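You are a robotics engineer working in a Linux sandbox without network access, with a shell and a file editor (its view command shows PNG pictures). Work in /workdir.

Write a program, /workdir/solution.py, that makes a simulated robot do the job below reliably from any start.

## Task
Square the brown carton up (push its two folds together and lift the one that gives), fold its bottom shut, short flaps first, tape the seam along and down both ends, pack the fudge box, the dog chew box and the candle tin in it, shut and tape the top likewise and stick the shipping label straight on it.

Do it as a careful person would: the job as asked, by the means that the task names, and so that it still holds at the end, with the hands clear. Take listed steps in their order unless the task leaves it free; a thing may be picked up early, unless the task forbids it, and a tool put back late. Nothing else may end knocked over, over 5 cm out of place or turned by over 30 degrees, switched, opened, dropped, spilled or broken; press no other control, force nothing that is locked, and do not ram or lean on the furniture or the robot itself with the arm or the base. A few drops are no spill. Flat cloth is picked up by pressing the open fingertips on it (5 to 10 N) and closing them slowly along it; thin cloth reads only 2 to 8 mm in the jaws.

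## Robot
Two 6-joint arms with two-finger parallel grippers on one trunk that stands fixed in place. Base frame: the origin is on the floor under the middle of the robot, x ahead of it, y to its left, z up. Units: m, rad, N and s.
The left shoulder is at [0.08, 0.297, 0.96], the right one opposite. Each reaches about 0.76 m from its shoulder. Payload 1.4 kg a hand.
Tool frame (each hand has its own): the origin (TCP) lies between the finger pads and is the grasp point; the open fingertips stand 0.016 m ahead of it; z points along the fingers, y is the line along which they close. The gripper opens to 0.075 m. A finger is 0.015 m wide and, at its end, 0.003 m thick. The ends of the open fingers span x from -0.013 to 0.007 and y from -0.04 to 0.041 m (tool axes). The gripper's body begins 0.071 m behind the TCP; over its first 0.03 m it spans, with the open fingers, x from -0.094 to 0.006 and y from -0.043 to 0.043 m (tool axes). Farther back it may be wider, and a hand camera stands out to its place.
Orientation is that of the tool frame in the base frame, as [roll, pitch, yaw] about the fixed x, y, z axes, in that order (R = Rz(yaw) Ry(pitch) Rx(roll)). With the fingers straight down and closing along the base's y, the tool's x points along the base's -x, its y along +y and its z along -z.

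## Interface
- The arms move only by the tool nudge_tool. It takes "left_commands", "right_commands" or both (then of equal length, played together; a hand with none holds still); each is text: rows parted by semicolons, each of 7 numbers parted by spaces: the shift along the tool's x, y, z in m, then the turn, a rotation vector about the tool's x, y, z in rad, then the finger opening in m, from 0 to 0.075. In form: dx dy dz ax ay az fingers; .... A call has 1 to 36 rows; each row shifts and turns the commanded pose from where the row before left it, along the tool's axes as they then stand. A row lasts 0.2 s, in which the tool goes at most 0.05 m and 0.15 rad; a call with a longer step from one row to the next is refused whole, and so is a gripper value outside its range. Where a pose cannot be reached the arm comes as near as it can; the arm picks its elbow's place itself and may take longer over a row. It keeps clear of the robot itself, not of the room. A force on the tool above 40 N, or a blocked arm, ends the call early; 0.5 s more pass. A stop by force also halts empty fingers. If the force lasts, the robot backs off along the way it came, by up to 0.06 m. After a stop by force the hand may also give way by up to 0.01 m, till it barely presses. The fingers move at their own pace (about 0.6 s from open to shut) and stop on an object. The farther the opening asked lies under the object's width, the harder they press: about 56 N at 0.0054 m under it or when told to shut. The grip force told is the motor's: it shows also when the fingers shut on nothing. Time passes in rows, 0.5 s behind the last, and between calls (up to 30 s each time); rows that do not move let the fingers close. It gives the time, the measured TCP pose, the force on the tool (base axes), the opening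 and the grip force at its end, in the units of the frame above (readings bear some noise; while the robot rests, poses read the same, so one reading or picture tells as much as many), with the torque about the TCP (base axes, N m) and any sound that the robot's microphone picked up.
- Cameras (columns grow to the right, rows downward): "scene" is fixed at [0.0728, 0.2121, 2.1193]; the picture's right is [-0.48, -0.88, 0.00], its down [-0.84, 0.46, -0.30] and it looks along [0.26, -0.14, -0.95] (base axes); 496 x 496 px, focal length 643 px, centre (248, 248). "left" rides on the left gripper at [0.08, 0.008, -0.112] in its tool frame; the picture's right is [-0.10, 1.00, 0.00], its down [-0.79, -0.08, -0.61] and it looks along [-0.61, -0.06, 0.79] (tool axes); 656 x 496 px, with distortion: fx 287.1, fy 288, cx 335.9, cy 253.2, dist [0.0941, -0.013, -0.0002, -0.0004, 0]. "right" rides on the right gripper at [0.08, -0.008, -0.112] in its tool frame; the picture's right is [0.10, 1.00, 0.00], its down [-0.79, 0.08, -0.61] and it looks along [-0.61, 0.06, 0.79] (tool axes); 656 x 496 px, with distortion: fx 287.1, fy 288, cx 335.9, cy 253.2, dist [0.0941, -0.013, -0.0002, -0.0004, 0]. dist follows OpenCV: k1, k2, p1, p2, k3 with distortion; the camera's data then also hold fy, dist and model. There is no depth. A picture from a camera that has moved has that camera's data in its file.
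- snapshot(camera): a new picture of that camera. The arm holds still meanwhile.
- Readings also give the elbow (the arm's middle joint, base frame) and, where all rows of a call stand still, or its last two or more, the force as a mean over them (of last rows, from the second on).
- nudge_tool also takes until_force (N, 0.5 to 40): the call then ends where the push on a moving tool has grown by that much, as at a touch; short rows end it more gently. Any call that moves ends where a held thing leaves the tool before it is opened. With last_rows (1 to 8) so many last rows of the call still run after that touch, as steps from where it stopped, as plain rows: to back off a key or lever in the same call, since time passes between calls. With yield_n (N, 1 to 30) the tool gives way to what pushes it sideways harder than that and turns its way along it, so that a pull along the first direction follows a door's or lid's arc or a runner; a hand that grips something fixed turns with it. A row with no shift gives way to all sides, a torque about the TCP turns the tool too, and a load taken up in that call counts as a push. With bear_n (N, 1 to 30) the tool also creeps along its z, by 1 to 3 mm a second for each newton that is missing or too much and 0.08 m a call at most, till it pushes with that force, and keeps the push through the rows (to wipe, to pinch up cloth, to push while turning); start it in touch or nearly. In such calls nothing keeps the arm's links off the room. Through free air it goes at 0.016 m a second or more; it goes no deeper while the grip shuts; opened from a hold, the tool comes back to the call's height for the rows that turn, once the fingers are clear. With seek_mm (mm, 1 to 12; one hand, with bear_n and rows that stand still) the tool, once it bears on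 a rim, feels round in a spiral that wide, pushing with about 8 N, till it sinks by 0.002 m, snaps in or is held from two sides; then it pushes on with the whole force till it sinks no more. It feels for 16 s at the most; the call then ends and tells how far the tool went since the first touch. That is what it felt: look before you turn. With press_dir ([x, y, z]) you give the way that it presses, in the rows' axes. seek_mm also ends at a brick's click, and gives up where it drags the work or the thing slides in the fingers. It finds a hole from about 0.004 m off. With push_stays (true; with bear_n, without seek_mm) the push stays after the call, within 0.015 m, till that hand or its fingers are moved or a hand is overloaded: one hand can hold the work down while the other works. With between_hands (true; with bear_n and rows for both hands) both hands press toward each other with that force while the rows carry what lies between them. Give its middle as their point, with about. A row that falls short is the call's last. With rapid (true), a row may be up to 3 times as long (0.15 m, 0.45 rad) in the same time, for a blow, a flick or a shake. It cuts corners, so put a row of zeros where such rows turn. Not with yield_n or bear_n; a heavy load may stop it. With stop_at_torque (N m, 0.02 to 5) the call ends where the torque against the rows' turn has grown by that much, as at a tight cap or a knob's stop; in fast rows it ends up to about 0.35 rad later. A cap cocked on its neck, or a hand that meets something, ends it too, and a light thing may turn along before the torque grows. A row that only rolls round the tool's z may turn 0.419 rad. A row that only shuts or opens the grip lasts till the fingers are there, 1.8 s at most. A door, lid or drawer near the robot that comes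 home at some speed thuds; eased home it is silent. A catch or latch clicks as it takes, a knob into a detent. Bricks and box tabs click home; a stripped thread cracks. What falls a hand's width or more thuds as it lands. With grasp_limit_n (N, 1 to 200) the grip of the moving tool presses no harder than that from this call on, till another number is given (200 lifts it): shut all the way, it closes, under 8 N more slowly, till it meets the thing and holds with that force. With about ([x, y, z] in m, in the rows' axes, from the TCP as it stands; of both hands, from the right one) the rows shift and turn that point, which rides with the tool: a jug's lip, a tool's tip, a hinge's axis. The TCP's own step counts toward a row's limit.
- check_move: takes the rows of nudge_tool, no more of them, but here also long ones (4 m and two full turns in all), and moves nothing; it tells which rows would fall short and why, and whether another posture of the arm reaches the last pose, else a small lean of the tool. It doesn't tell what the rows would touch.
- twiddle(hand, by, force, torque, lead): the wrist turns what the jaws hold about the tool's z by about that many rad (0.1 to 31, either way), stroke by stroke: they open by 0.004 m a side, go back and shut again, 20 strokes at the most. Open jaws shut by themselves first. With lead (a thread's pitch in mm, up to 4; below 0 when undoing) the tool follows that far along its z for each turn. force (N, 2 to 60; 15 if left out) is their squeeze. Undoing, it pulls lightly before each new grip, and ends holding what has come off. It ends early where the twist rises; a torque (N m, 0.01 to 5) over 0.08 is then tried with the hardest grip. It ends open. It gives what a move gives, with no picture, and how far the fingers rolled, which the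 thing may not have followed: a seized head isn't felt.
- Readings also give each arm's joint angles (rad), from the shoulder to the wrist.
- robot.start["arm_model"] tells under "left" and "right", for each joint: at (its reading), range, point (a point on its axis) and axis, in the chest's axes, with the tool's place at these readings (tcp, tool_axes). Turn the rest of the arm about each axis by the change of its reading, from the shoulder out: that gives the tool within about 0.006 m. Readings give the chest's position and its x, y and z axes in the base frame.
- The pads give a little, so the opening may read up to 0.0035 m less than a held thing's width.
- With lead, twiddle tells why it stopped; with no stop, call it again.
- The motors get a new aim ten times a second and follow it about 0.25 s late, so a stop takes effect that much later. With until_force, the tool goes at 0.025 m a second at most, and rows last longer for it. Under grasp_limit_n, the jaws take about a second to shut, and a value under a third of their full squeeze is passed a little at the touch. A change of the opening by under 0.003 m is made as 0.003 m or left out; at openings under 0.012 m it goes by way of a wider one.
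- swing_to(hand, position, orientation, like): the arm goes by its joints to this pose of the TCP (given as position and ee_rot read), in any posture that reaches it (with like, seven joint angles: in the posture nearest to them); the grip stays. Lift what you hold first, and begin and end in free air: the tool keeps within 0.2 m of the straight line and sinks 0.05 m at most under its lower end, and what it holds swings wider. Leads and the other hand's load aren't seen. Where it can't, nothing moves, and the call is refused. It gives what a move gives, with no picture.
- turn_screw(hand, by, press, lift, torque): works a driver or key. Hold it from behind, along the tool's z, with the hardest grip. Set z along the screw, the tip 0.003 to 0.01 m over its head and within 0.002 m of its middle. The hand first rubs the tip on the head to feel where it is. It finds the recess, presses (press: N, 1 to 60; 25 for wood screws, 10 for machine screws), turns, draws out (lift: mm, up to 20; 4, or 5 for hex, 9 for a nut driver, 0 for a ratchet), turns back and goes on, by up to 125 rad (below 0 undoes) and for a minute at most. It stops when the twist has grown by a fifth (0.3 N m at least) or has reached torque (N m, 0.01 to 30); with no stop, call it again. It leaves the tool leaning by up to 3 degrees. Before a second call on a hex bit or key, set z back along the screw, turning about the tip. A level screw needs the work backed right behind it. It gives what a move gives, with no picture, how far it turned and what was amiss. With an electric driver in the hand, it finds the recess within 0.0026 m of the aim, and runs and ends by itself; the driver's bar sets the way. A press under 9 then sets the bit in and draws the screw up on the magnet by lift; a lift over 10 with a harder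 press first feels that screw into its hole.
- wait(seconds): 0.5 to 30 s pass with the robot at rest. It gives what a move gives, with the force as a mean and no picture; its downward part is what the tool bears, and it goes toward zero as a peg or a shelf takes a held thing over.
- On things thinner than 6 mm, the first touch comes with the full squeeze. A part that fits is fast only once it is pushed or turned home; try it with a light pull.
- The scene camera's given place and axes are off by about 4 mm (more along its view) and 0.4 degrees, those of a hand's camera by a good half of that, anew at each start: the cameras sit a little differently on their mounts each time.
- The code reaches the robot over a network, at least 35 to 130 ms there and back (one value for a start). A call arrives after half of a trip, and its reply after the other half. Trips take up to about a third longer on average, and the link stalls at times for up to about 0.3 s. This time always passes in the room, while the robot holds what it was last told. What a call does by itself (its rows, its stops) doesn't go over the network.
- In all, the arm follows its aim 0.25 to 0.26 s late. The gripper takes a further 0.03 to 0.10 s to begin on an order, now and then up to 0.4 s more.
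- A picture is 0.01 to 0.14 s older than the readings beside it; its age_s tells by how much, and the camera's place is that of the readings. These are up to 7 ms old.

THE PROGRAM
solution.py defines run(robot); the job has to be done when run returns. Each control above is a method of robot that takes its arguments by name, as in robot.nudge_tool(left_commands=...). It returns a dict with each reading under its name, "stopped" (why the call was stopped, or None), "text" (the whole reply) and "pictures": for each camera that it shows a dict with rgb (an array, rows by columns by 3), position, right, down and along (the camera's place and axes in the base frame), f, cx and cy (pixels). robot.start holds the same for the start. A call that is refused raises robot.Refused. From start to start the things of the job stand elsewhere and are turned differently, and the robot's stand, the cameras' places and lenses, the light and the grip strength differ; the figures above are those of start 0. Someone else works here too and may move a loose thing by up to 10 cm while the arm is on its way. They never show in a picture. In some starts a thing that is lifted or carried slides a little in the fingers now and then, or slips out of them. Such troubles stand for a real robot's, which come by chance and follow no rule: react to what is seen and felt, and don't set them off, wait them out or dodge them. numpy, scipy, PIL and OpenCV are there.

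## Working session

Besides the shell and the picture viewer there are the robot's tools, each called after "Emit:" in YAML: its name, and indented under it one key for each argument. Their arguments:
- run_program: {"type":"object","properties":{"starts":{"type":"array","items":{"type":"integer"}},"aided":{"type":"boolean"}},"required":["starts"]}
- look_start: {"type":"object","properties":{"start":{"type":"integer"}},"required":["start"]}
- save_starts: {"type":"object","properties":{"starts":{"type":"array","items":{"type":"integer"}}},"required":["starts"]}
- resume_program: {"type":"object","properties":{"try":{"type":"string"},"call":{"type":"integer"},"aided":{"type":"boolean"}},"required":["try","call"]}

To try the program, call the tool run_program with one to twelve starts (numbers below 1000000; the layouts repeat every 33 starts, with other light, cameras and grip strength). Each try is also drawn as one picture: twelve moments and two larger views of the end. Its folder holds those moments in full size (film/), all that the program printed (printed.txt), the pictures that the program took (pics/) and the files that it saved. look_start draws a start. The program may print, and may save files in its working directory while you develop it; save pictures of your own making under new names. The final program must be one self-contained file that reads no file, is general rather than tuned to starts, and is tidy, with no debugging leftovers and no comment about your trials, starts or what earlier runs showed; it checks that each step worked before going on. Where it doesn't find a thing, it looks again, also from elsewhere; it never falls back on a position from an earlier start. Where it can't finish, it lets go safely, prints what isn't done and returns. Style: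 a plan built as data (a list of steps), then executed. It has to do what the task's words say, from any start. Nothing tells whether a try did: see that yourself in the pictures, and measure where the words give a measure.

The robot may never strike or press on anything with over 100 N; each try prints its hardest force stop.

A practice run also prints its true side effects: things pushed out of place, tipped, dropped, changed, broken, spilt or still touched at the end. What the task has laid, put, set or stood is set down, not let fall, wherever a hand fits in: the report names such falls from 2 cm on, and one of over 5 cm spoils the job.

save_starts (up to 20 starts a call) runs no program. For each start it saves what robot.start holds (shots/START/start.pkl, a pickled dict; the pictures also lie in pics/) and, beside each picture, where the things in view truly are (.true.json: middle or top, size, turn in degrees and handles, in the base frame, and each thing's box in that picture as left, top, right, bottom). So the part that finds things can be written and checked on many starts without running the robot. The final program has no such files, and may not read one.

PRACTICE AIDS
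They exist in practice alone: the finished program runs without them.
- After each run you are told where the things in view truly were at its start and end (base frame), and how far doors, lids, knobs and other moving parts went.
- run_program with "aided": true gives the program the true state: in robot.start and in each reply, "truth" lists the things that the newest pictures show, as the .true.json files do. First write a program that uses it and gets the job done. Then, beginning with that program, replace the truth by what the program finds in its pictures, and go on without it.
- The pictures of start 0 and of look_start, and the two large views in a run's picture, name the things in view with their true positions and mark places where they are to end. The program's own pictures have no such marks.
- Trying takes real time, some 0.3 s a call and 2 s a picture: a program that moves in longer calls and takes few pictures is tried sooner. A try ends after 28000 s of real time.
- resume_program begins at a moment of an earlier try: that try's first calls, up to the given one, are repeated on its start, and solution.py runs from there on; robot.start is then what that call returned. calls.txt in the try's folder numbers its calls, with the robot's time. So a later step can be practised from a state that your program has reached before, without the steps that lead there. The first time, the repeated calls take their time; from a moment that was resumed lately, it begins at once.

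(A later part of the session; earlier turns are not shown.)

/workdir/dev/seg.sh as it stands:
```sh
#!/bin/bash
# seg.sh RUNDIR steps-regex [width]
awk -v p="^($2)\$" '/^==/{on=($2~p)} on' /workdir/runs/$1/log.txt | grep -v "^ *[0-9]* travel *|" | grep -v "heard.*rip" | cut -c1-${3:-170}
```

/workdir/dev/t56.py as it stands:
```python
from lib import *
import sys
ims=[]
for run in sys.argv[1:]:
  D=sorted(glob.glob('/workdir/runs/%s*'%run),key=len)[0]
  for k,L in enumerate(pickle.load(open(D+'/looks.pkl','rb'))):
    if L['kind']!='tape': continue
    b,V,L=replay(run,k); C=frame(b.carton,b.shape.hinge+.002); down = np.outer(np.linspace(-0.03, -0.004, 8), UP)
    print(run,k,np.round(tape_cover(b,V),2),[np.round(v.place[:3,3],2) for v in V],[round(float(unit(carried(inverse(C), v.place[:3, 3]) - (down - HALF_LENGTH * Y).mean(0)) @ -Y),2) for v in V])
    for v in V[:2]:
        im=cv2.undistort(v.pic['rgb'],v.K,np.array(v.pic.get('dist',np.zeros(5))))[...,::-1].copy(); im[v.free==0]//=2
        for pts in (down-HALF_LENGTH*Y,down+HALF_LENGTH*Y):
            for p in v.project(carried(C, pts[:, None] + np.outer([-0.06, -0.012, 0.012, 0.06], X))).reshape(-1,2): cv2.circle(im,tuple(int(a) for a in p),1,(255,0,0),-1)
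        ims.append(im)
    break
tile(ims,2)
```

```bash
cd /workdir; tail -12 runs/101_start73/log.txt | cut -c1-200; cd dev; sed -i 's/np.round(v.place\[:3,3\],2)/(v.place[:3,3]*1000).astype(int)/' t56.py; python3 t56.py 101_start27 101_start28 093_start13 093_start4; cd ..; for d in runs/101_*; do echo $d $(grep TROUBLE $d/log.txt | cut -c10-70 | sort | uniq -c); done
```

```text
    old = getattr(cls, name); setattr(cls, name, lambda self, *a, **k: f(old, self, *a, **k))
                                                                       ~^^^^^^^^^^^^^^^^^^^^
  File "solution.py", line 1801, in _
    try: old(r, *a, **k)
         ~~~^^^^^^^^^^^^
  File "solution.py", line 328, in move
    rows = self.trace({h: p if isinstance(p, list) else [p] for h, p in paths.items()}, step, turn)
  File "solution.py", line 312, in trace
    while k < len(rows[h]):
                       ^
UnboundLocalError: cannot access local variable 'h' where it is not associated with a value

101_start27 20 [0. 1. 1.] [array([ 248,  166, 1125]), array([ 367, -456, 1127]), array([ 109, -462, 2085])] [-0.88, 0.07, -0.14]
101_start28 20 [1. 1. 1.] [array([ 248,  168, 1122]), array([ 368, -456, 1124]), array([ 483, -674, 1588])] [-0.88, 0.06, 0.29]
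093_start13 23 [1. 1. 1.] [array([ 251,  171, 1124]), array([ 481, -457, 1134]), array([ 303,  289, 1767])] [-0.88, 0.35, -0.46]
093_start4 20 [1. 1. 1.] [array([ 247,  173, 1124]), array([ 476, -459, 1129]), array([ 245, -163, 1857])] [-0.88, 0.34, -0.25]
runs/101_start25 1 a move was cut short: stopped in row 10 (right hand): the he 2 the tape gun is not to be seen
runs/101_start27 3 the tape covers only [0. 1. 1.] of right end, seam and left
runs/101_start28 1 the dog chew box does not lie still 2 the dog chew box is not between the fingers
runs/101_start30 1 a move was cut short: stopped in row 1 (right hand): the arm 3 the tape covers only [0. 1. 1.] of right end, seam and left
runs/101_start32 3 the tape covers only [0. 1. 1.] of right end, seam and left
runs/101_start35 3 the tape covers only [0. 1. 1.] of right end, seam and left
runs/101_start39 3 the tape covers only [0. 1. 1.] of right end, seam and left
runs/101_start41 3 the tape covers only [0. 1. 1.] of right end, seam and left
runs/101_start45 3 the tape covers only [0. 1. 1.] of right end, seam and left
runs/101_start52 1 the tape covers only [0. 0.95 1. ] of right end, seam and 2 the tape covers only [0. 1. 1.] of right end, seam and left
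runs/101_start64 1 a move was cut short: stopped in row 1 (right hand): the arm 3 the tape covers only [0. 1. 1.] of right end, seam and left 1 the walls spring back too far
runs/101_start73
```

```bash
cd /workdir && grep -n "TROUBLE" -B7 -A6 runs/101_start73/log.txt | head -5; grep -v "^   [0-9]" runs/101_start73/log.txt | tail -22 | head -9 | cut -c1-150; echo; grep -n "cut short" -B6 -A14 runs/101_start25/log.txt | cut -c1-190; echo; dev/seg.sh 101_start28 13 170 | head -64
```

```text
  #6 fud 404,339,94 s0.99 d0.3 err -3,2,0
  carry fudge box 405,339,93
  #7 can 386,-283,0 s0.48 d0.5 err -1,1,0
  #8 can FAIL 402,-321,0 s0.45 d0.6 err -2,0,0
 in hands}, **{h: PARKED[h] for h in hands})
    ~~~~~~~~~~~^^^^^^^^^^^^^^^^^^^^^^^^^^^^^^^^^^^^^^^^^^^^^^^^^^^^^^^^^^^
  File "solution.py", line 731, in travel
    self.rig.move(jaws=jaws, rest=1, **paths)
    ~~~~~~~~~~~~~^^^^^^^^^^^^^^^^^^^^^^^^^^^^

155-   heard 154 rip, snap
156-   154 tape_s true(1,138,-43 th38) mine(1,131,-42 th37) |l e22,-35,73 w0 z938 |r e-17,17,-24 w22 z1067
157-   155 tape_s C[391,-178,884 y-36 t90] true(-10,176,53 th11) mine(-7,170,56 th10) |l e19,-33,71 w0 z939 |r e-2,0,-37 w22 z1188
158-   156 tape_s true(9,-186,41 th-6) mine(10,-197,55 th-4) |l e20,-33,71 w0 z939 |r e3,-1,-25 w22 z1183
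159-   157 tape_s true(11,-189,53 th-4) mine(10,-197,56 th-4) |l e-2,0,-4 w0 z995
160-   heard 158 thud
161:  TROUBLE a move was cut short: stopped in row 10 (right hand): the held thing left the tool; the commanded pose is now the measured one
162-   158 travel |r e0,0,0 w0 z1141
163-   159 let_go |l e-1,-1,-1 w35 z995 |r e0,0,0 w35 z1141
164-   160 let_go |l e-1,0,-3 w35 z1055 |r e3,0,-4 w35 z1184
165-   161 travel G[578,-502,795 y129 t90] |l e0,-3,-4 w75 z1061 |r e0,0,3 w75 z1069
166-   164 travel |l e0,2,0 w75 z1049 |r e-1,-2,-1 w75 z1052
167-  #16 carton 431,-109,54,90,89,99,91,97 s0.59 d0.4 err 1,2,0,0,-1,9,1,7
168-   168 travel ft=1 |l e1,-2,0 w75 z1065
169-   169 travel |r e2,3,2 w75 z957
170-  #17 tap FAIL 561,-507,126 s0.26 d1.8 err -5,-3,-3
171-  #18 tap FAIL 715,-628,320 s0.22 d12.7 err 149,-123,11
172-   172 travel |r e1,-3,1 w75 z1066
173-   173 travel |l e1,0,2 w75 z957
174-  #19 tap FAIL 611,206,352 s0.00 d44721.4 err 45,710,43
175-  #20 tap FAIL 716,-627,321 s0.23 d12.3 err 150,-122,12

== 13 pack the dog chew box
  #24 dog 461,343,44 s1.00 d0.2 err 1,3,0
   217 pick Do[502,275,768 y-135 t0] |l e11,0,20 w75 z787
   218 pick Do[475,300,775 y-137 t90] |l e-1,0,1 w0 z768
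  TROUBLE the dog chew box is not between the fingers
   219 let_go Do[484,291,775 y-135 t90] |l e-1,1,0 w35 z768 |r e1,0,-1 w75 z1063
   220 let_go |l e-1,1,-5 w35 z840 |r e4,0,-3 w75 z1137
  #25 carton 410,-60,7,90,7,-8,0,-1 s0.51 d0.5 err -4,0,1,-1,7,-8,0,-2
  #26 dog 486,290,45 s0.54 d0.7 err 4,-3,0
  #27 dog FAIL 484,296,37 s0.20 d0.9 err 2,3,-8
  #28 dog FAIL 486,294,37 s0.31 d1.0 err 4,1,-8
  #29 dog FAIL 485,304,53 s0.75 d5.3 err 3,11,8
  #30 dog FAIL 490,294,35 s0.36 d1.5 err 8,1,-10
  #31 dog FAIL 485,305,53 s0.65 d5.4 err 3,12,7
  #32 dog 491,316,53 s0.46 d2.7 err 9,23,8
  #33 dog FAIL 485,297,37 s0.18 d0.8 err 2,4,-9
  #34 dog 486,290,45 s0.52 d0.6 err 4,-3,0
  #35 dog FAIL 498,306,39 s0.19 d1.4 err 15,13,-6
  #36 dog FAIL 486,295,37 s0.30 d1.0 err 4,1,-8
  #37 dog FAIL 485,305,52 s0.70 d5.3 err 3,11,7
  #38 dog FAIL 484,291,38 s0.40 d1.2 err 2,-2,-7
  #39 dog FAIL 485,305,53 s0.70 d5.0 err 3,12,8
  #40 dog 491,316,53 s0.46 d2.7 err 9,23,8
  #41 dog FAIL 484,297,37 s0.17 d0.8 err 2,4,-8
  #42 dog 487,290,45 s0.52 d0.6 err 4,-3,0
  #43 dog FAIL 484,297,36 s0.19 d0.9 err 2,3,-9
  #44 dog FAIL 486,295,37 s0.29 d1.0 err 4,1,-8
  #45 dog FAIL 485,304,52 s0.70 d5.0 err 3,11,7
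  #46 dog 487,289,44 s0.52 d0.9 err 4,-5,-1
  TROUBLE the dog chew box does not lie still
   282 let_go |l e-1,1,0 w75 z955 |r e0,0,0 w75 z1066
   283 let_go |l e-1,0,-4 w75 z1031 |r e2,0,-2 w75 z1142
  #47 carton 410,-60,7,90,4,-7,3,-1 s0.52 d0.5 err -4,0,1,0,4,-7,3,-2
  #48 dog FAIL 498,309,39 s0.21 d1.3 err 15,16,-6
  #49 dog 480,297,44 s0.47 d0.6 err -2,4,-1
  #50 dog 488,290,45 s0.47 d0.3 err 6,-3,0
   299 pick |l e1,0,2 w75 z769
   300 pick Do[489,286,776 y-135 t90] |l e-1,0,0 w39 z767
  TROUBLE the dog chew box is not between the fingers
   301 let_go Do[489,286,775 y-135 t90] |l e0,0,0 w51 z767 |r e0,0,0 w75 z1064
   302 let_go |l e-1,1,-5 w51 z839 |r e1,-1,-1 w75 z1140
  #51 carton 410,-60,7,90,5,-8,6,0 s0.50 d0.5 err -4,1,1,-1,5,-8,6,-1
   309 END t596 cpu5
```

```bash
cd /workdir && grep -n "cut short" -B4 -A5 runs/093_start14/log.txt runs/097_start16/log.txt runs/089_start31/log.txt | cut -d/ -f2- | sed 's/log.txt.//' | cut -c1-170; python3 - <<'E'
import cv2,glob,numpy as np
a=[cv2.imread(f) for f in ['runs/101_start25/170r.png','runs/101_start25/166r.png']]
fs=sorted(glob.glob('runs/093_start14/3[01]?r.png')); print(fs)
a+= [cv2.imread(f) for f in fs[-3:-1]]
a=[x[:380] for x in a]
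cv2.imwrite('v/a.png',np.vstack([np.hstack(a[:2]),np.hstack(a[2:4])]))
E
```

```text
093_start14/309-   303 pick |r e-2,1,3 w55 z756
093_start14/310-   304 pick |r e-3,2,2 w22 z755
093_start14/311-   305 take_g G[432,-519,901 y36 t4] |r e-11,1,-20 w22 z883
093_start14/312-   heard 306 thud
093_start14/313:  TROUBLE a move was cut short: stopped in row 33 (right hand): the held thing left the tool; the commanded pose is now the measured one
093_start14/314-   306 take_g G[545,-529,795 y116 t90] bt=86 ft=86 |r e0,0,0 w0 z1150
093_start14/315-   307 let_go C[488,-41,800 y-37 t90] Do[460,-170,775 y143 t0] bt=53 ft=53 lt=88 rt=88 |l e10,-14,59 w70 z996 |r e1,1,-2 w15 z1194
093_start14/316-   308 travel |l e-6,1,-31 w75 z1036 |r e1,0,2 w75 z1067
093_start14/317-   311 travel |l e-2,2,-2 w75 z1026 |r e7,-3,3 w75 z1035
093_start14/318-  #34 carton 428,-109,52,91,90,84,92,86 s0.73 d0.4 err 1,-4,0,0,2,32,4,33
--
093_start14/344-   340 travel |r e41,-13,-2 w75 z953
093_start14/345-  #47 tap FAIL 512,-544,125 s0.02 d31622.8 err -23,-18,9
093_start14/346-  #48 tap FAIL 129,-297,160 s0.00 d44721.4 err -406,229,44
093_start14/347-  TROUBLE the tape gun is not to be seen
093_start14/348:  TROUBLE a move was cut short: stopped in row 9 (right hand): the force on the tool passed its limit at 40 N (the readings are from after the stop); the 
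093_start14/349-   343 let_go |l e0,0,0 w75 z1115 |r e0,0,0 w75 z968
093_start14/350:  TROUBLE a move was cut short: stopped in row 5 (right hand): the force on the tool passed its limit at 40 N (the readings are from after the stop); the 
093_start14/351-   344 let_go |l e0,0,0 w75 z1133 |r e0,0,0 w75 z966
093_start14/352:  TROUBLE a move was cut short: stopped in row 4 (right hand): the force on the tool passed its limit at 40 N (the readings are from after the stop); the 
093_start14/353-   345 let_go |l e0,0,0 w75 z1142 |r e0,0,0 w75 z957
093_start14/354-   346 travel |l e0,1,0 w75 z1028 |r e15,-6,9 w75 z1041
093_start14/355-  #49 carton 426,-107,53,93,99,84,95,82 s0.57 d0.4 err -1,-2,0,2,11,31,7,29
093_start14/356-   350 travel |l e-1,1,-4 w75 z1062
093_start14/357-   351 travel |r e-1,1,4 w75 z959
--
093_start14/381-   375 travel |r e42,-12,1 w75 z957
093_start14/382-  #62 tap FAIL 502,-530,124 s0.16 d26.9 err -33,-4,8
093_start14/383-  #63 tap FAIL 129,-297,160 s0.00 d44721.4 err -406,229,44
093_start14/384-  TROUBLE the tape gun is not to be seen
093_start14/385:  TROUBLE a move was cut short: stopped in row 8 (right hand): the force on the tool passed its limit at 40 N (the readings are from after the stop); the 
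093_start14/386-   378 let_go |l e0,0,0 w75 z1095 |r e0,0,0 w75 z984
093_start14/387:  TROUBLE a move was cut short: stopped in row 4 (right hand): the force on the tool passed its limit at 40 N (the readings are from after the stop); the 
093_start14/388-   379 let_go |l e0,0,0 w75 z1109 |r e0,0,0 w75 z971
093_start14/389:  TROUBLE a move was cut short: stopped in row 4 (right hand): the force on the tool passed its limit at 40 N (the readings are from after the stop); the 
093_start14/390-   380 let_go |l e0,0,0 w75 z1118 |r e0,0,0 w75 z963
093_start14/391-   381 travel |l e-2,2,-1 w75 z1028 |r e9,-4,9 w75 z1042
093_start14/392-  #64 carton 426,-108,52,92,98,85,94,82 s0.58 d0.4 err -1,-3,-1,1,10,33,6,29
093_start14/393-   384 END t745 cpu9
--
097_start16/253-   256 travel C[367,-185,884 y-34 t90] |r e2,0,5 w55 z833
097_start16/254-  #29 tap 366,-450,46 s0.66 d0.3 err 3,-5,0
097_start16/255-   258 pick |r e1,-1,3 w55 z756
097_start16/256-   259 pick G[373,-442,777 y46 t0] |r e0,0,2 w22 z755
097_start16/257:  TROUBLE a move was cut short: stopped in row 8 (right hand): the held thing left the tool; the commanded pose is now the measured one
097_start16/258-   260 take_g G[367,-486,777 y61 t0] |r e0,0,0 w0 z897
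097_start16/259-   261 let_go |l e6,-9,60 w67 z998 |r e0,0,0 w35 z897
097_start16/260-   262 let_go |l e3,-1,56 w67 z1071 |r e1,1,-2 w35 z974
097_start16/261-   263 travel |l e-1,0,-12 w75 z1054 |r e0,-1,0 w75 z1066
097_start16/262-   266 travel |l e0,1,0 w75 z1050 |r e-2,-1,0 w75 z1056
--
089_start31/344-   379 travel |r e0,0,2 w75 z845
089_start31/345-  #37 can 304,-470,0 s1.00 d0.3 err 3,-7,0
089_start31/346-   381 pick |r e1,1,2 w75 z770
089_start31/347-   382 pick Ti[308,-463,768 y-89 t0] |r e0,0,0 w54 z768
089_start31/348:  TROUBLE a move was cut short: stopped in row 5 (right hand): the held thing left the tool; the commanded pose is now the measured one
089_start31/349-   383 pack Ti[316,-467,768 y-82 t0] |r e0,0,0 w26 z817
089_start31/350-   384 let_go |l e0,-3,-3 w75 z1141 |r e-2,0,-2 w41 z890
089_start31/351-   385 travel |l e-3,-2,1 w75 z1067 |r e1,1,-2 w75 z1063
089_start31/352-   388 travel |l e2,2,-1 w75 z1053 |r e0,-2,0 w75 z1054
089_start31/353-  #38 carton 394,-65,5,91,1,2,1,-1 s0.63 d0.4 err -4,-3,0,1,0,4,1,-2
['runs/093_start14/302r.png', 'runs/093_start14/313r.png', 'runs/093_start14/317r.png']
```

View /workdir/v/a.png

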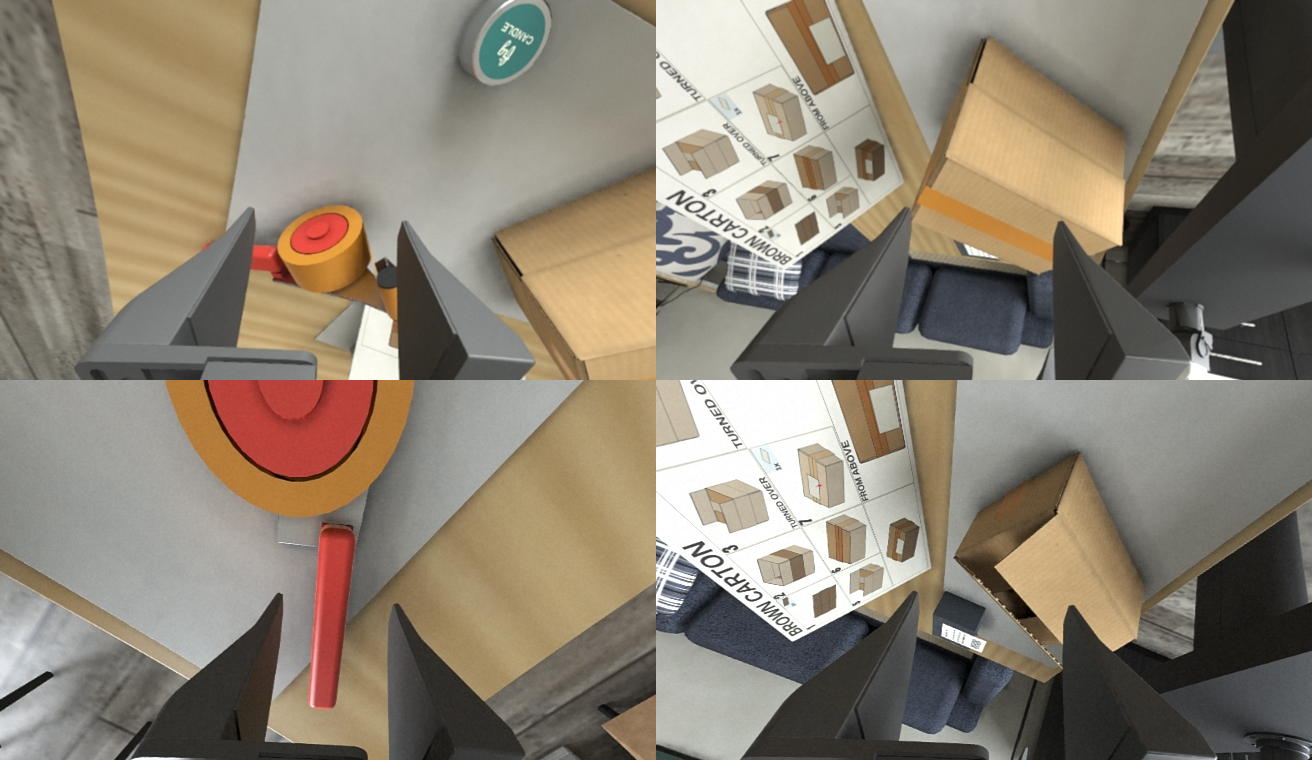

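```bash
cd /workdir; wc -l src/*; cat dev/mk.sh
```

```text
  220 src/a_kin.py
  139 src/b_rig.py
  325 src/c_see.py
  193 src/d_bench.py
  313 src/e_carton.py
  262 src/f_goods.py
  178 src/g_tape.py
   77 src/h_plan.py
 1707 total
#!/bin/bash
# mk.sh final | mk.sh RUN|- FIRST LAST "[verbose steps]" [extra.py]
cd /workdir
python3 - "$@" <<'P'
import sys,glob,re,pickle
src=''
for f in sorted(glob.glob('src/*.py')):
    t=re.sub(r'^from \w+ import \*\n\s*','',open(f).read()); src+=('\n\n' if src else '')+t
a=sys.argv[1:]
if a[0]!='final':
    src+='\nRESUME,FIRST,LAST,VERBOSE=%r,%s,%s,%s\n'%(None if a[0]=='-' else a[0],a[1],a[2],a[3] if len(a)>3 else '[]')+open('dev/wrap.py').read()
    if len(a)>4: src+=open(a[4]).read()
    if a[0]!='-':
        d=sorted(glob.glob('runs/%s*'%a[0]))[0]; print(d[5:],'call',pickle.load(open(d+'/ck.pkl','rb'))[int(a[1])-1]['n'])
open('solution.py','w').write(src); compile(src,'s','exec'); print(src.count('\n'),'lines')
P
```

```bash
cd /workdir; cat src/a_kin.py src/b_rig.py
```

```text
"""Sets up a flat carton, packs three goods in it, tapes it shut and labels it.

The cameras and arms are first calibrated on the flat carton. After that every step looks at
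its work, does it and checks the result. Lengths are in metres, angles in degrees (joints: rad).
"""
import copy
import itertools
from collections import namedtuple

import cv2
import numpy as np
from scipy.optimize import least_squares, nnls
from scipy.spatial.transform import Rotation

HANDS = ("left", "right")
SIDE = {"left": 1, "right": -1}
X, Y, UP = np.eye(3)
BOARD = 0.748


class Trouble(Exception):
    """A step did not go as it should."""


# ---------------------------------------------------------------- geometry

def cos(angle):
    return np.cos(np.radians(angle))


def sin(angle):
    return np.sin(np.radians(angle))


def wrap(angle, period=360):
    return (angle + period / 2) % period - period / 2


def unit(v):
    return np.asarray(v, float) / np.linalg.norm(v)


def level(heading):
    return np.array([cos(heading), sin(heading), 0.0])


def heading_of(v):
    return np.degrees(np.arctan2(v[1], v[0]))


def dipped(direction, pitch):
    return direction * cos(pitch) - UP * sin(pitch)


def rot(axis, angle):
    x, y, z = unit(axis)
    K = np.array([[0, -z, y], [z, 0, -x], [-y, x, 0]])
    return np.eye(3) + sin(angle) * K + (1 - cos(angle)) * K @ K


def rotvec(R):
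    return cv2.Rodrigues(np.ascontiguousarray(R))[0].ravel() if np.trace(R) < 2.999 else \
        np.array([R[2, 1] - R[1, 2], R[0, 2] - R[2, 0], R[1, 0] - R[0, 1]]) / 2


def pose(p, R=np.eye(3)):
    T = np.eye(4)
    T[:3, :3], T[:3, 3] = R, p
    return T


def twist(d):
    return pose(d[:3], cv2.Rodrigues(np.array(d[3:], float))[0])


def untwist(T):
    return np.r_[T[:3, 3], rotvec(T[:3, :3])]


def inverse(T):
    return pose(-T[:3, 3] @ T[:3, :3], T[:3, :3].T)


def carried(T, points):
    return np.asarray(points) @ T[:3, :3].T + T[:3, 3]


def shifted(T, d):
    return pose(T[:3, 3] + d, T[:3, :3])


def between(A, B, share):
    d = untwist(inverse(A) @ B)
    return A @ twist(d * share)


def gap(A, B):
    d = untwist(inverse(A) @ B)
    return np.linalg.norm(d[:3]), np.degrees(np.linalg.norm(d[3:]))


def axes(z, x=None, y=None):
    """A tool orientation from the fingers' direction and a hint for its x or its y axis."""
    z = unit(z)
    x = unit(np.cross(np.cross(z, x) if y is None else y, z))
    return np.column_stack([x, np.cross(z, x), z])


def tip(point, z, x=None, y=None):
    """The tool pose that has the fingertips at this point and the fingers along z."""
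    return pose(point - 0.016 * unit(z), axes(z, x, y))


def aim(eye, target, side=-UP):
    """The tool pose whose camera at eye sees the target above the fingers."""
    R = axes(target - eye, x=side) @ rot(Y, 14)
    return pose(eye - R @ [0.08, 0, -0.112], R)


def box(xs, ys, zs):
    return np.array(list(itertools.product(xs, ys, zs)), float)


def drum(x, y, radius, zs):
    return np.array([[x + radius * cos(a), y + radius * sin(a), z] for a in range(0, 360, 18) for z in zs])


def apart(A, B, enough=0.05):
    """The distance between two convex pieces, or `enough` if it is more."""
    if np.maximum(A.min(0) - B.max(0), B.min(0) - A.max(0)).max() > enough:
        return enough
    sums = np.repeat(np.eye(2), [len(A), len(B)], axis=1)
    return min(nnls(np.vstack([np.vstack([A - A[0], A[0] - B]).T, 30 * sums]), [0, 0, 0, 30, 30], maxiter=999)[1], enough)


def room(pieces, others):
    return min((apart(A, B) for A in pieces for B in others), default=0.05)


# ---------------------------------------------------------------- arms

JOINTS = [0, 1, 3, 4, 5, 6]
STIFFNESS = np.array([80, 80, 80, 20, 10, 10.0])
MARGINS = np.array([[0.035, 0.035, 0.33, 0.035, 0.035, 0.035], [-0.035] * 6])
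SEEDS = [np.array([0, 0.7, 1.6, 0.4, 1.57, roll]) for roll in (0, -1.4, 1.4)]


class Arm:
    """The kinematics of one arm."""

    def __init__(self, start, hand):
        model, chest = start["arm_model"][hand], np.array(start["chest position"])
        self.zero = np.array(model["at"])[JOINTS]
        self.low, self.high = np.array(model["range"])[JOINTS].T + MARGINS
        self.points = np.array(model["point"])[JOINTS] + chest
        self.axes = np.array([unit(model["axis"][j]) for j in JOINTS])
        self.tool = pose(model["tcp"] + chest, Rotation.from_matrix(np.transpose(model["tool_axes"])).as_matrix())

    def corrected(self, offsets, base):
        """The same arm with its joints' readings off by offsets and its base displaced."""
        arm = copy.copy(self)
        B = pose(self.points[0]) @ twist(base) @ pose(-self.points[0])
        arm.zero, arm.tool = self.zero - offsets, B @ self.tool
        arm.points, arm.axes = carried(B, self.points), self.axes @ B[:3, :3].T
        return arm

    def chain(self, q):
        """The tool's pose, and a point on each joint's axis and its direction."""
        R, t, points, directions = np.eye(3), np.zeros(3), [], []
        for p, axis, angle in zip(self.points, self.axes, q - self.zero):
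            points.append(R @ p + t)
            directions.append(R @ axis)
            R = R @ cv2.Rodrigues(axis * angle)[0]
            t = points[-1] - R @ p
        return pose(t, R) @ self.tool, np.array(points), np.array(directions)

    def fk(self, q):
        return self.chain(q)[0]

    def jacobian(self, q):
        T, points, directions = self.chain(q)
        return T, np.vstack([np.cross(directions, T[:3, 3] - points).T, directions.T])

    def ik(self, T, q, slack=0.0, lever=0.25):
        """Joint angles for a pose and their miss; lever weighs a radian against a metre."""
        low, high = self.low - slack, self.high + slack
        q, weight = np.clip(q, low, high), np.repeat([1, lever], 3)
        for _ in range(50):
            F, J = self.jacobian(q)
            error = np.r_[T[:3, 3] - F[:3, 3], rotvec(T[:3, :3] @ F[:3, :3].T)] * weight
            if np.linalg.norm(error) < 5e-5:
                break
            J = J * weight[:, None]
            dq = J.T @ error
            for _ in range(2):
                J[:, ((q <= low) & (dq < 0)) | ((q >= high) & (dq > 0))] = 0
                dq = np.linalg.solve(J.T @ J + 2e-5 * np.eye(6), J.T @ error)
            if np.abs(dq).max() < 1e-4:
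                break
            q = np.clip(q + dq * min(1, 0.4 / np.abs(dq).max()), low, high)
        return q, np.linalg.norm(error)

    def solve(self, T):
        """The best joint angles for a pose, wherever the arm is now, and their miss."""
        found = []
        for seed in SEEDS:
            found.append(self.ik(T, seed))
            if found[-1][1] < 3e-4:
                break
        return min(found, key=lambda f: f[1])

    def nearest(self, T, q):
        """Joint angles for the pose if it is in reach, else for its place with the tool leaning."""
        q, miss = self.ik(T, q)
        return q if miss < 3e-4 else self.ik(T, q, lever=0.02)[0]

    def ease(self, *poses):
        """The least room (rad) that the joints have in these poses; below zero out of reach."""
        solved = [self.solve(T) for T in poses]
        return min(min((q - self.low).min(), (self.high - q).min()) - 20 * miss for q, miss in solved)
from a_kin import *

OPEN = 0.075


class Rig:
    """Moves the hands along paths of true poses, in spite of the errors in the robot's readings."""

    def __init__(self, robot):
        self.robot, self.reply = robot, robot.start
        self.model = {h: Arm(robot.start, h) for h in HANDS}
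        self.arm = dict(self.model)
        self.opening = {h: OPEN for h in HANDS}
        self.goal, self.sent = {}, {}
        self.restart(*HANDS)

    def restart(self, *hands):
        """Lets the next moves begin where the hands are, not where they were told to be."""
        for h in hands:
            self.sent[h], self.goal[h] = self.reading(h), self.joints(h)

    def anchor(self, *hands):
        """Names the hands' poses outright, since rows only add to whatever pose the robot was holding."""
        for h in hands:
            turn = Rotation.from_matrix(self.sent[h][:3, :3]).as_euler("xyz")
            self.reply = self.robot.swing_to(hand=h, position=self.sent[h][:3, 3].tolist(), orientation=turn.tolist(),
                                             like=list(self.reply[h + "_joint angles"]))

    def reading(self, hand):
        turn = Rotation.from_euler("xyz", self.reply[hand + "_ee_rot"])
        return pose(self.reply[hand + "_position"], turn.as_matrix())

    def joints(self, hand):
        return self.model[hand].ik(self.reading(hand), np.array(self.reply[hand + "_joint angles"])[JOINTS], slack=0.35)[0]

    def nearest(self, hand, T, q):
        """Joint readings for the nearest pose that is in reach, both as it truly is and as it is read."""
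        model = self.model[hand]
        return self.arm[hand].nearest(model.fk(model.nearest(T, q)), q)

    def ease(self, hand, *poses):
        return min(self.model[hand].ease(*poses), self.arm[hand].ease(*poses))

    def at(self, hand):
        """Where the hand is."""
        return self.arm[hand].fk(self.joints(hand))

    def aimed(self, hand):
        """Where the hand was last told to be."""
        return self.arm[hand].fk(self.goal[hand])

    def fingertips(self, hand):
        return carried(self.at(hand), 0.016 * UP)

    def lag(self, hand):
        """How far the fingertips are held back from where they were told to be."""
        return np.linalg.norm(self.fingertips(hand) - carried(self.aimed(hand), 0.016 * UP))

    def width(self, hand):
        return self.reply[hand + "_width"]

    def braced(self, hand, T, *loads):
        """The pose to aim for so that the soft arm rests at T under these (point, force) loads."""
        arm = self.arm[hand]
        q = self.nearest(hand, T, arm.solve(T)[0])
        T, J = arm.jacobian(q)
        wrench = sum(np.r_[force, np.cross(point - T[:3, 3], force)] for point, force in loads)
        return arm.fk(q - J.T @ wrench / STIFFNESS)

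    def pushing(self, hand, T, force):
        """The pose to aim for so that the fingertips push at T with this force."""
        return self.braced(hand, T, (carried(T, 0.016 * UP), -force))

    def trace(self, paths, step, turn):
        """Joint angles, row by row, that take the hands through their paths in step."""
        rows = {h: [self.goal[h]] for h in paths}
        last = {h: self.aimed(h) for h in paths}
        for poses in zip(*paths.values()):
            gaps = [gap(last[h], T) for h, T in zip(paths, poses)]
            count = int(max(max(d / step, a / turn) for d, a in gaps)) + 1
            for h, T, (_, angle) in zip(paths, poses, gaps):
                arm, first = self.arm[h], rows[h][-1]
                final = arm.solve(T)[0] if angle > 40 else None
                for share in np.arange(1, count + 1) / count:
                    P, seed = between(last[h], T, share), rows[h][-1]
                    if final is not None:
                        seed = first + share * (final - first)
                        P[:3, :3] = (T if share == 1 else arm.fk(seed))[:3, :3]
                    rows[h].append(self.nearest(h, P, seed))
                last[h] = T
        k = 1
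        while k < len(rows[h]):
            if any(self.too_far(h, *rows[h][k - 1:k + 1]) for h in paths):
                for h in paths:
                    rows[h].insert(k, (rows[h][k - 1] + rows[h][k]) / 2)
            else:
                k += 1
        return {h: rows[h][1:] for h in paths}

    def too_far(self, hand, first, second):
        """Whether the step between two sets of joint angles is too long for one row."""
        distance, angle = gap(self.model[hand].fk(first), self.model[hand].fk(second))
        return distance > 0.048 or angle > 8.3 or np.abs(second - first).max() > 0.3

    def move(self, step=0.04, turn=7.8, jaws=None, rest=0, grasp_limit=None, **paths):
        """Takes each named hand through a pose or a list of poses; jaws sets their openings."""
        self.opening.update(jaws or {})
        rows = self.trace({h: p if isinstance(p, list) else [p] for h, p in paths.items()}, step, turn)
        rows = {h: np.array(r + r[-1:] * rest) for h, r in rows.items()}
        total = len(next(iter(rows.values())))
        for part in np.array_split(np.arange(total), (total + 35) // 36):
            call = {"grasp_limit_n": grasp_limit} if grasp_limit else {}
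            for h in rows:
                poses = [self.sent[h]] + [self.model[h].fk(q) for q in rows[h][part]]
                steps = [(*untwist(inverse(A) @ B), self.opening[h]) for A, B in zip(poses, poses[1:])]
                call[h + "_commands"] = ";".join(" ".join("%.6f" % v for v in row) for row in steps)
            self.reply = self.robot.nudge_tool(**call)
            for h in rows:
                self.sent[h], self.goal[h] = self.model[h].fk(rows[h][part[-1]]), rows[h][part[-1]]
            why = self.reply["stopped"] or next((v for k, v in self.reply.items() if "out of reach" in k), None)
            if why:
                self.restart(*rows)
                raise Trouble("a move was cut short: %s" % why)

    def grip(self, grasp_limit=None, **jaws):
        self.move(jaws=jaws, grasp_limit=grasp_limit, **{h: self.aimed(h) for h in jaws})

    def settle(self, hand, T):
        """Corrects the hand's sag at T; gives a function that corrects poses near it alike."""
        now, aimed = self.at(hand), self.aimed(hand)
        shift, turn = aimed[:3, 3] - now[:3, 3], aimed[:3, :3] @ now[:3, :3].T

        def corrected(P):
            return pose(P[:3, 3] + shift, turn @ P[:3, :3])
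        self.move(rest=1, **{hand: corrected(T)})
        return corrected

    def wait(self, seconds):
        self.reply = self.robot.wait(seconds=seconds)
```

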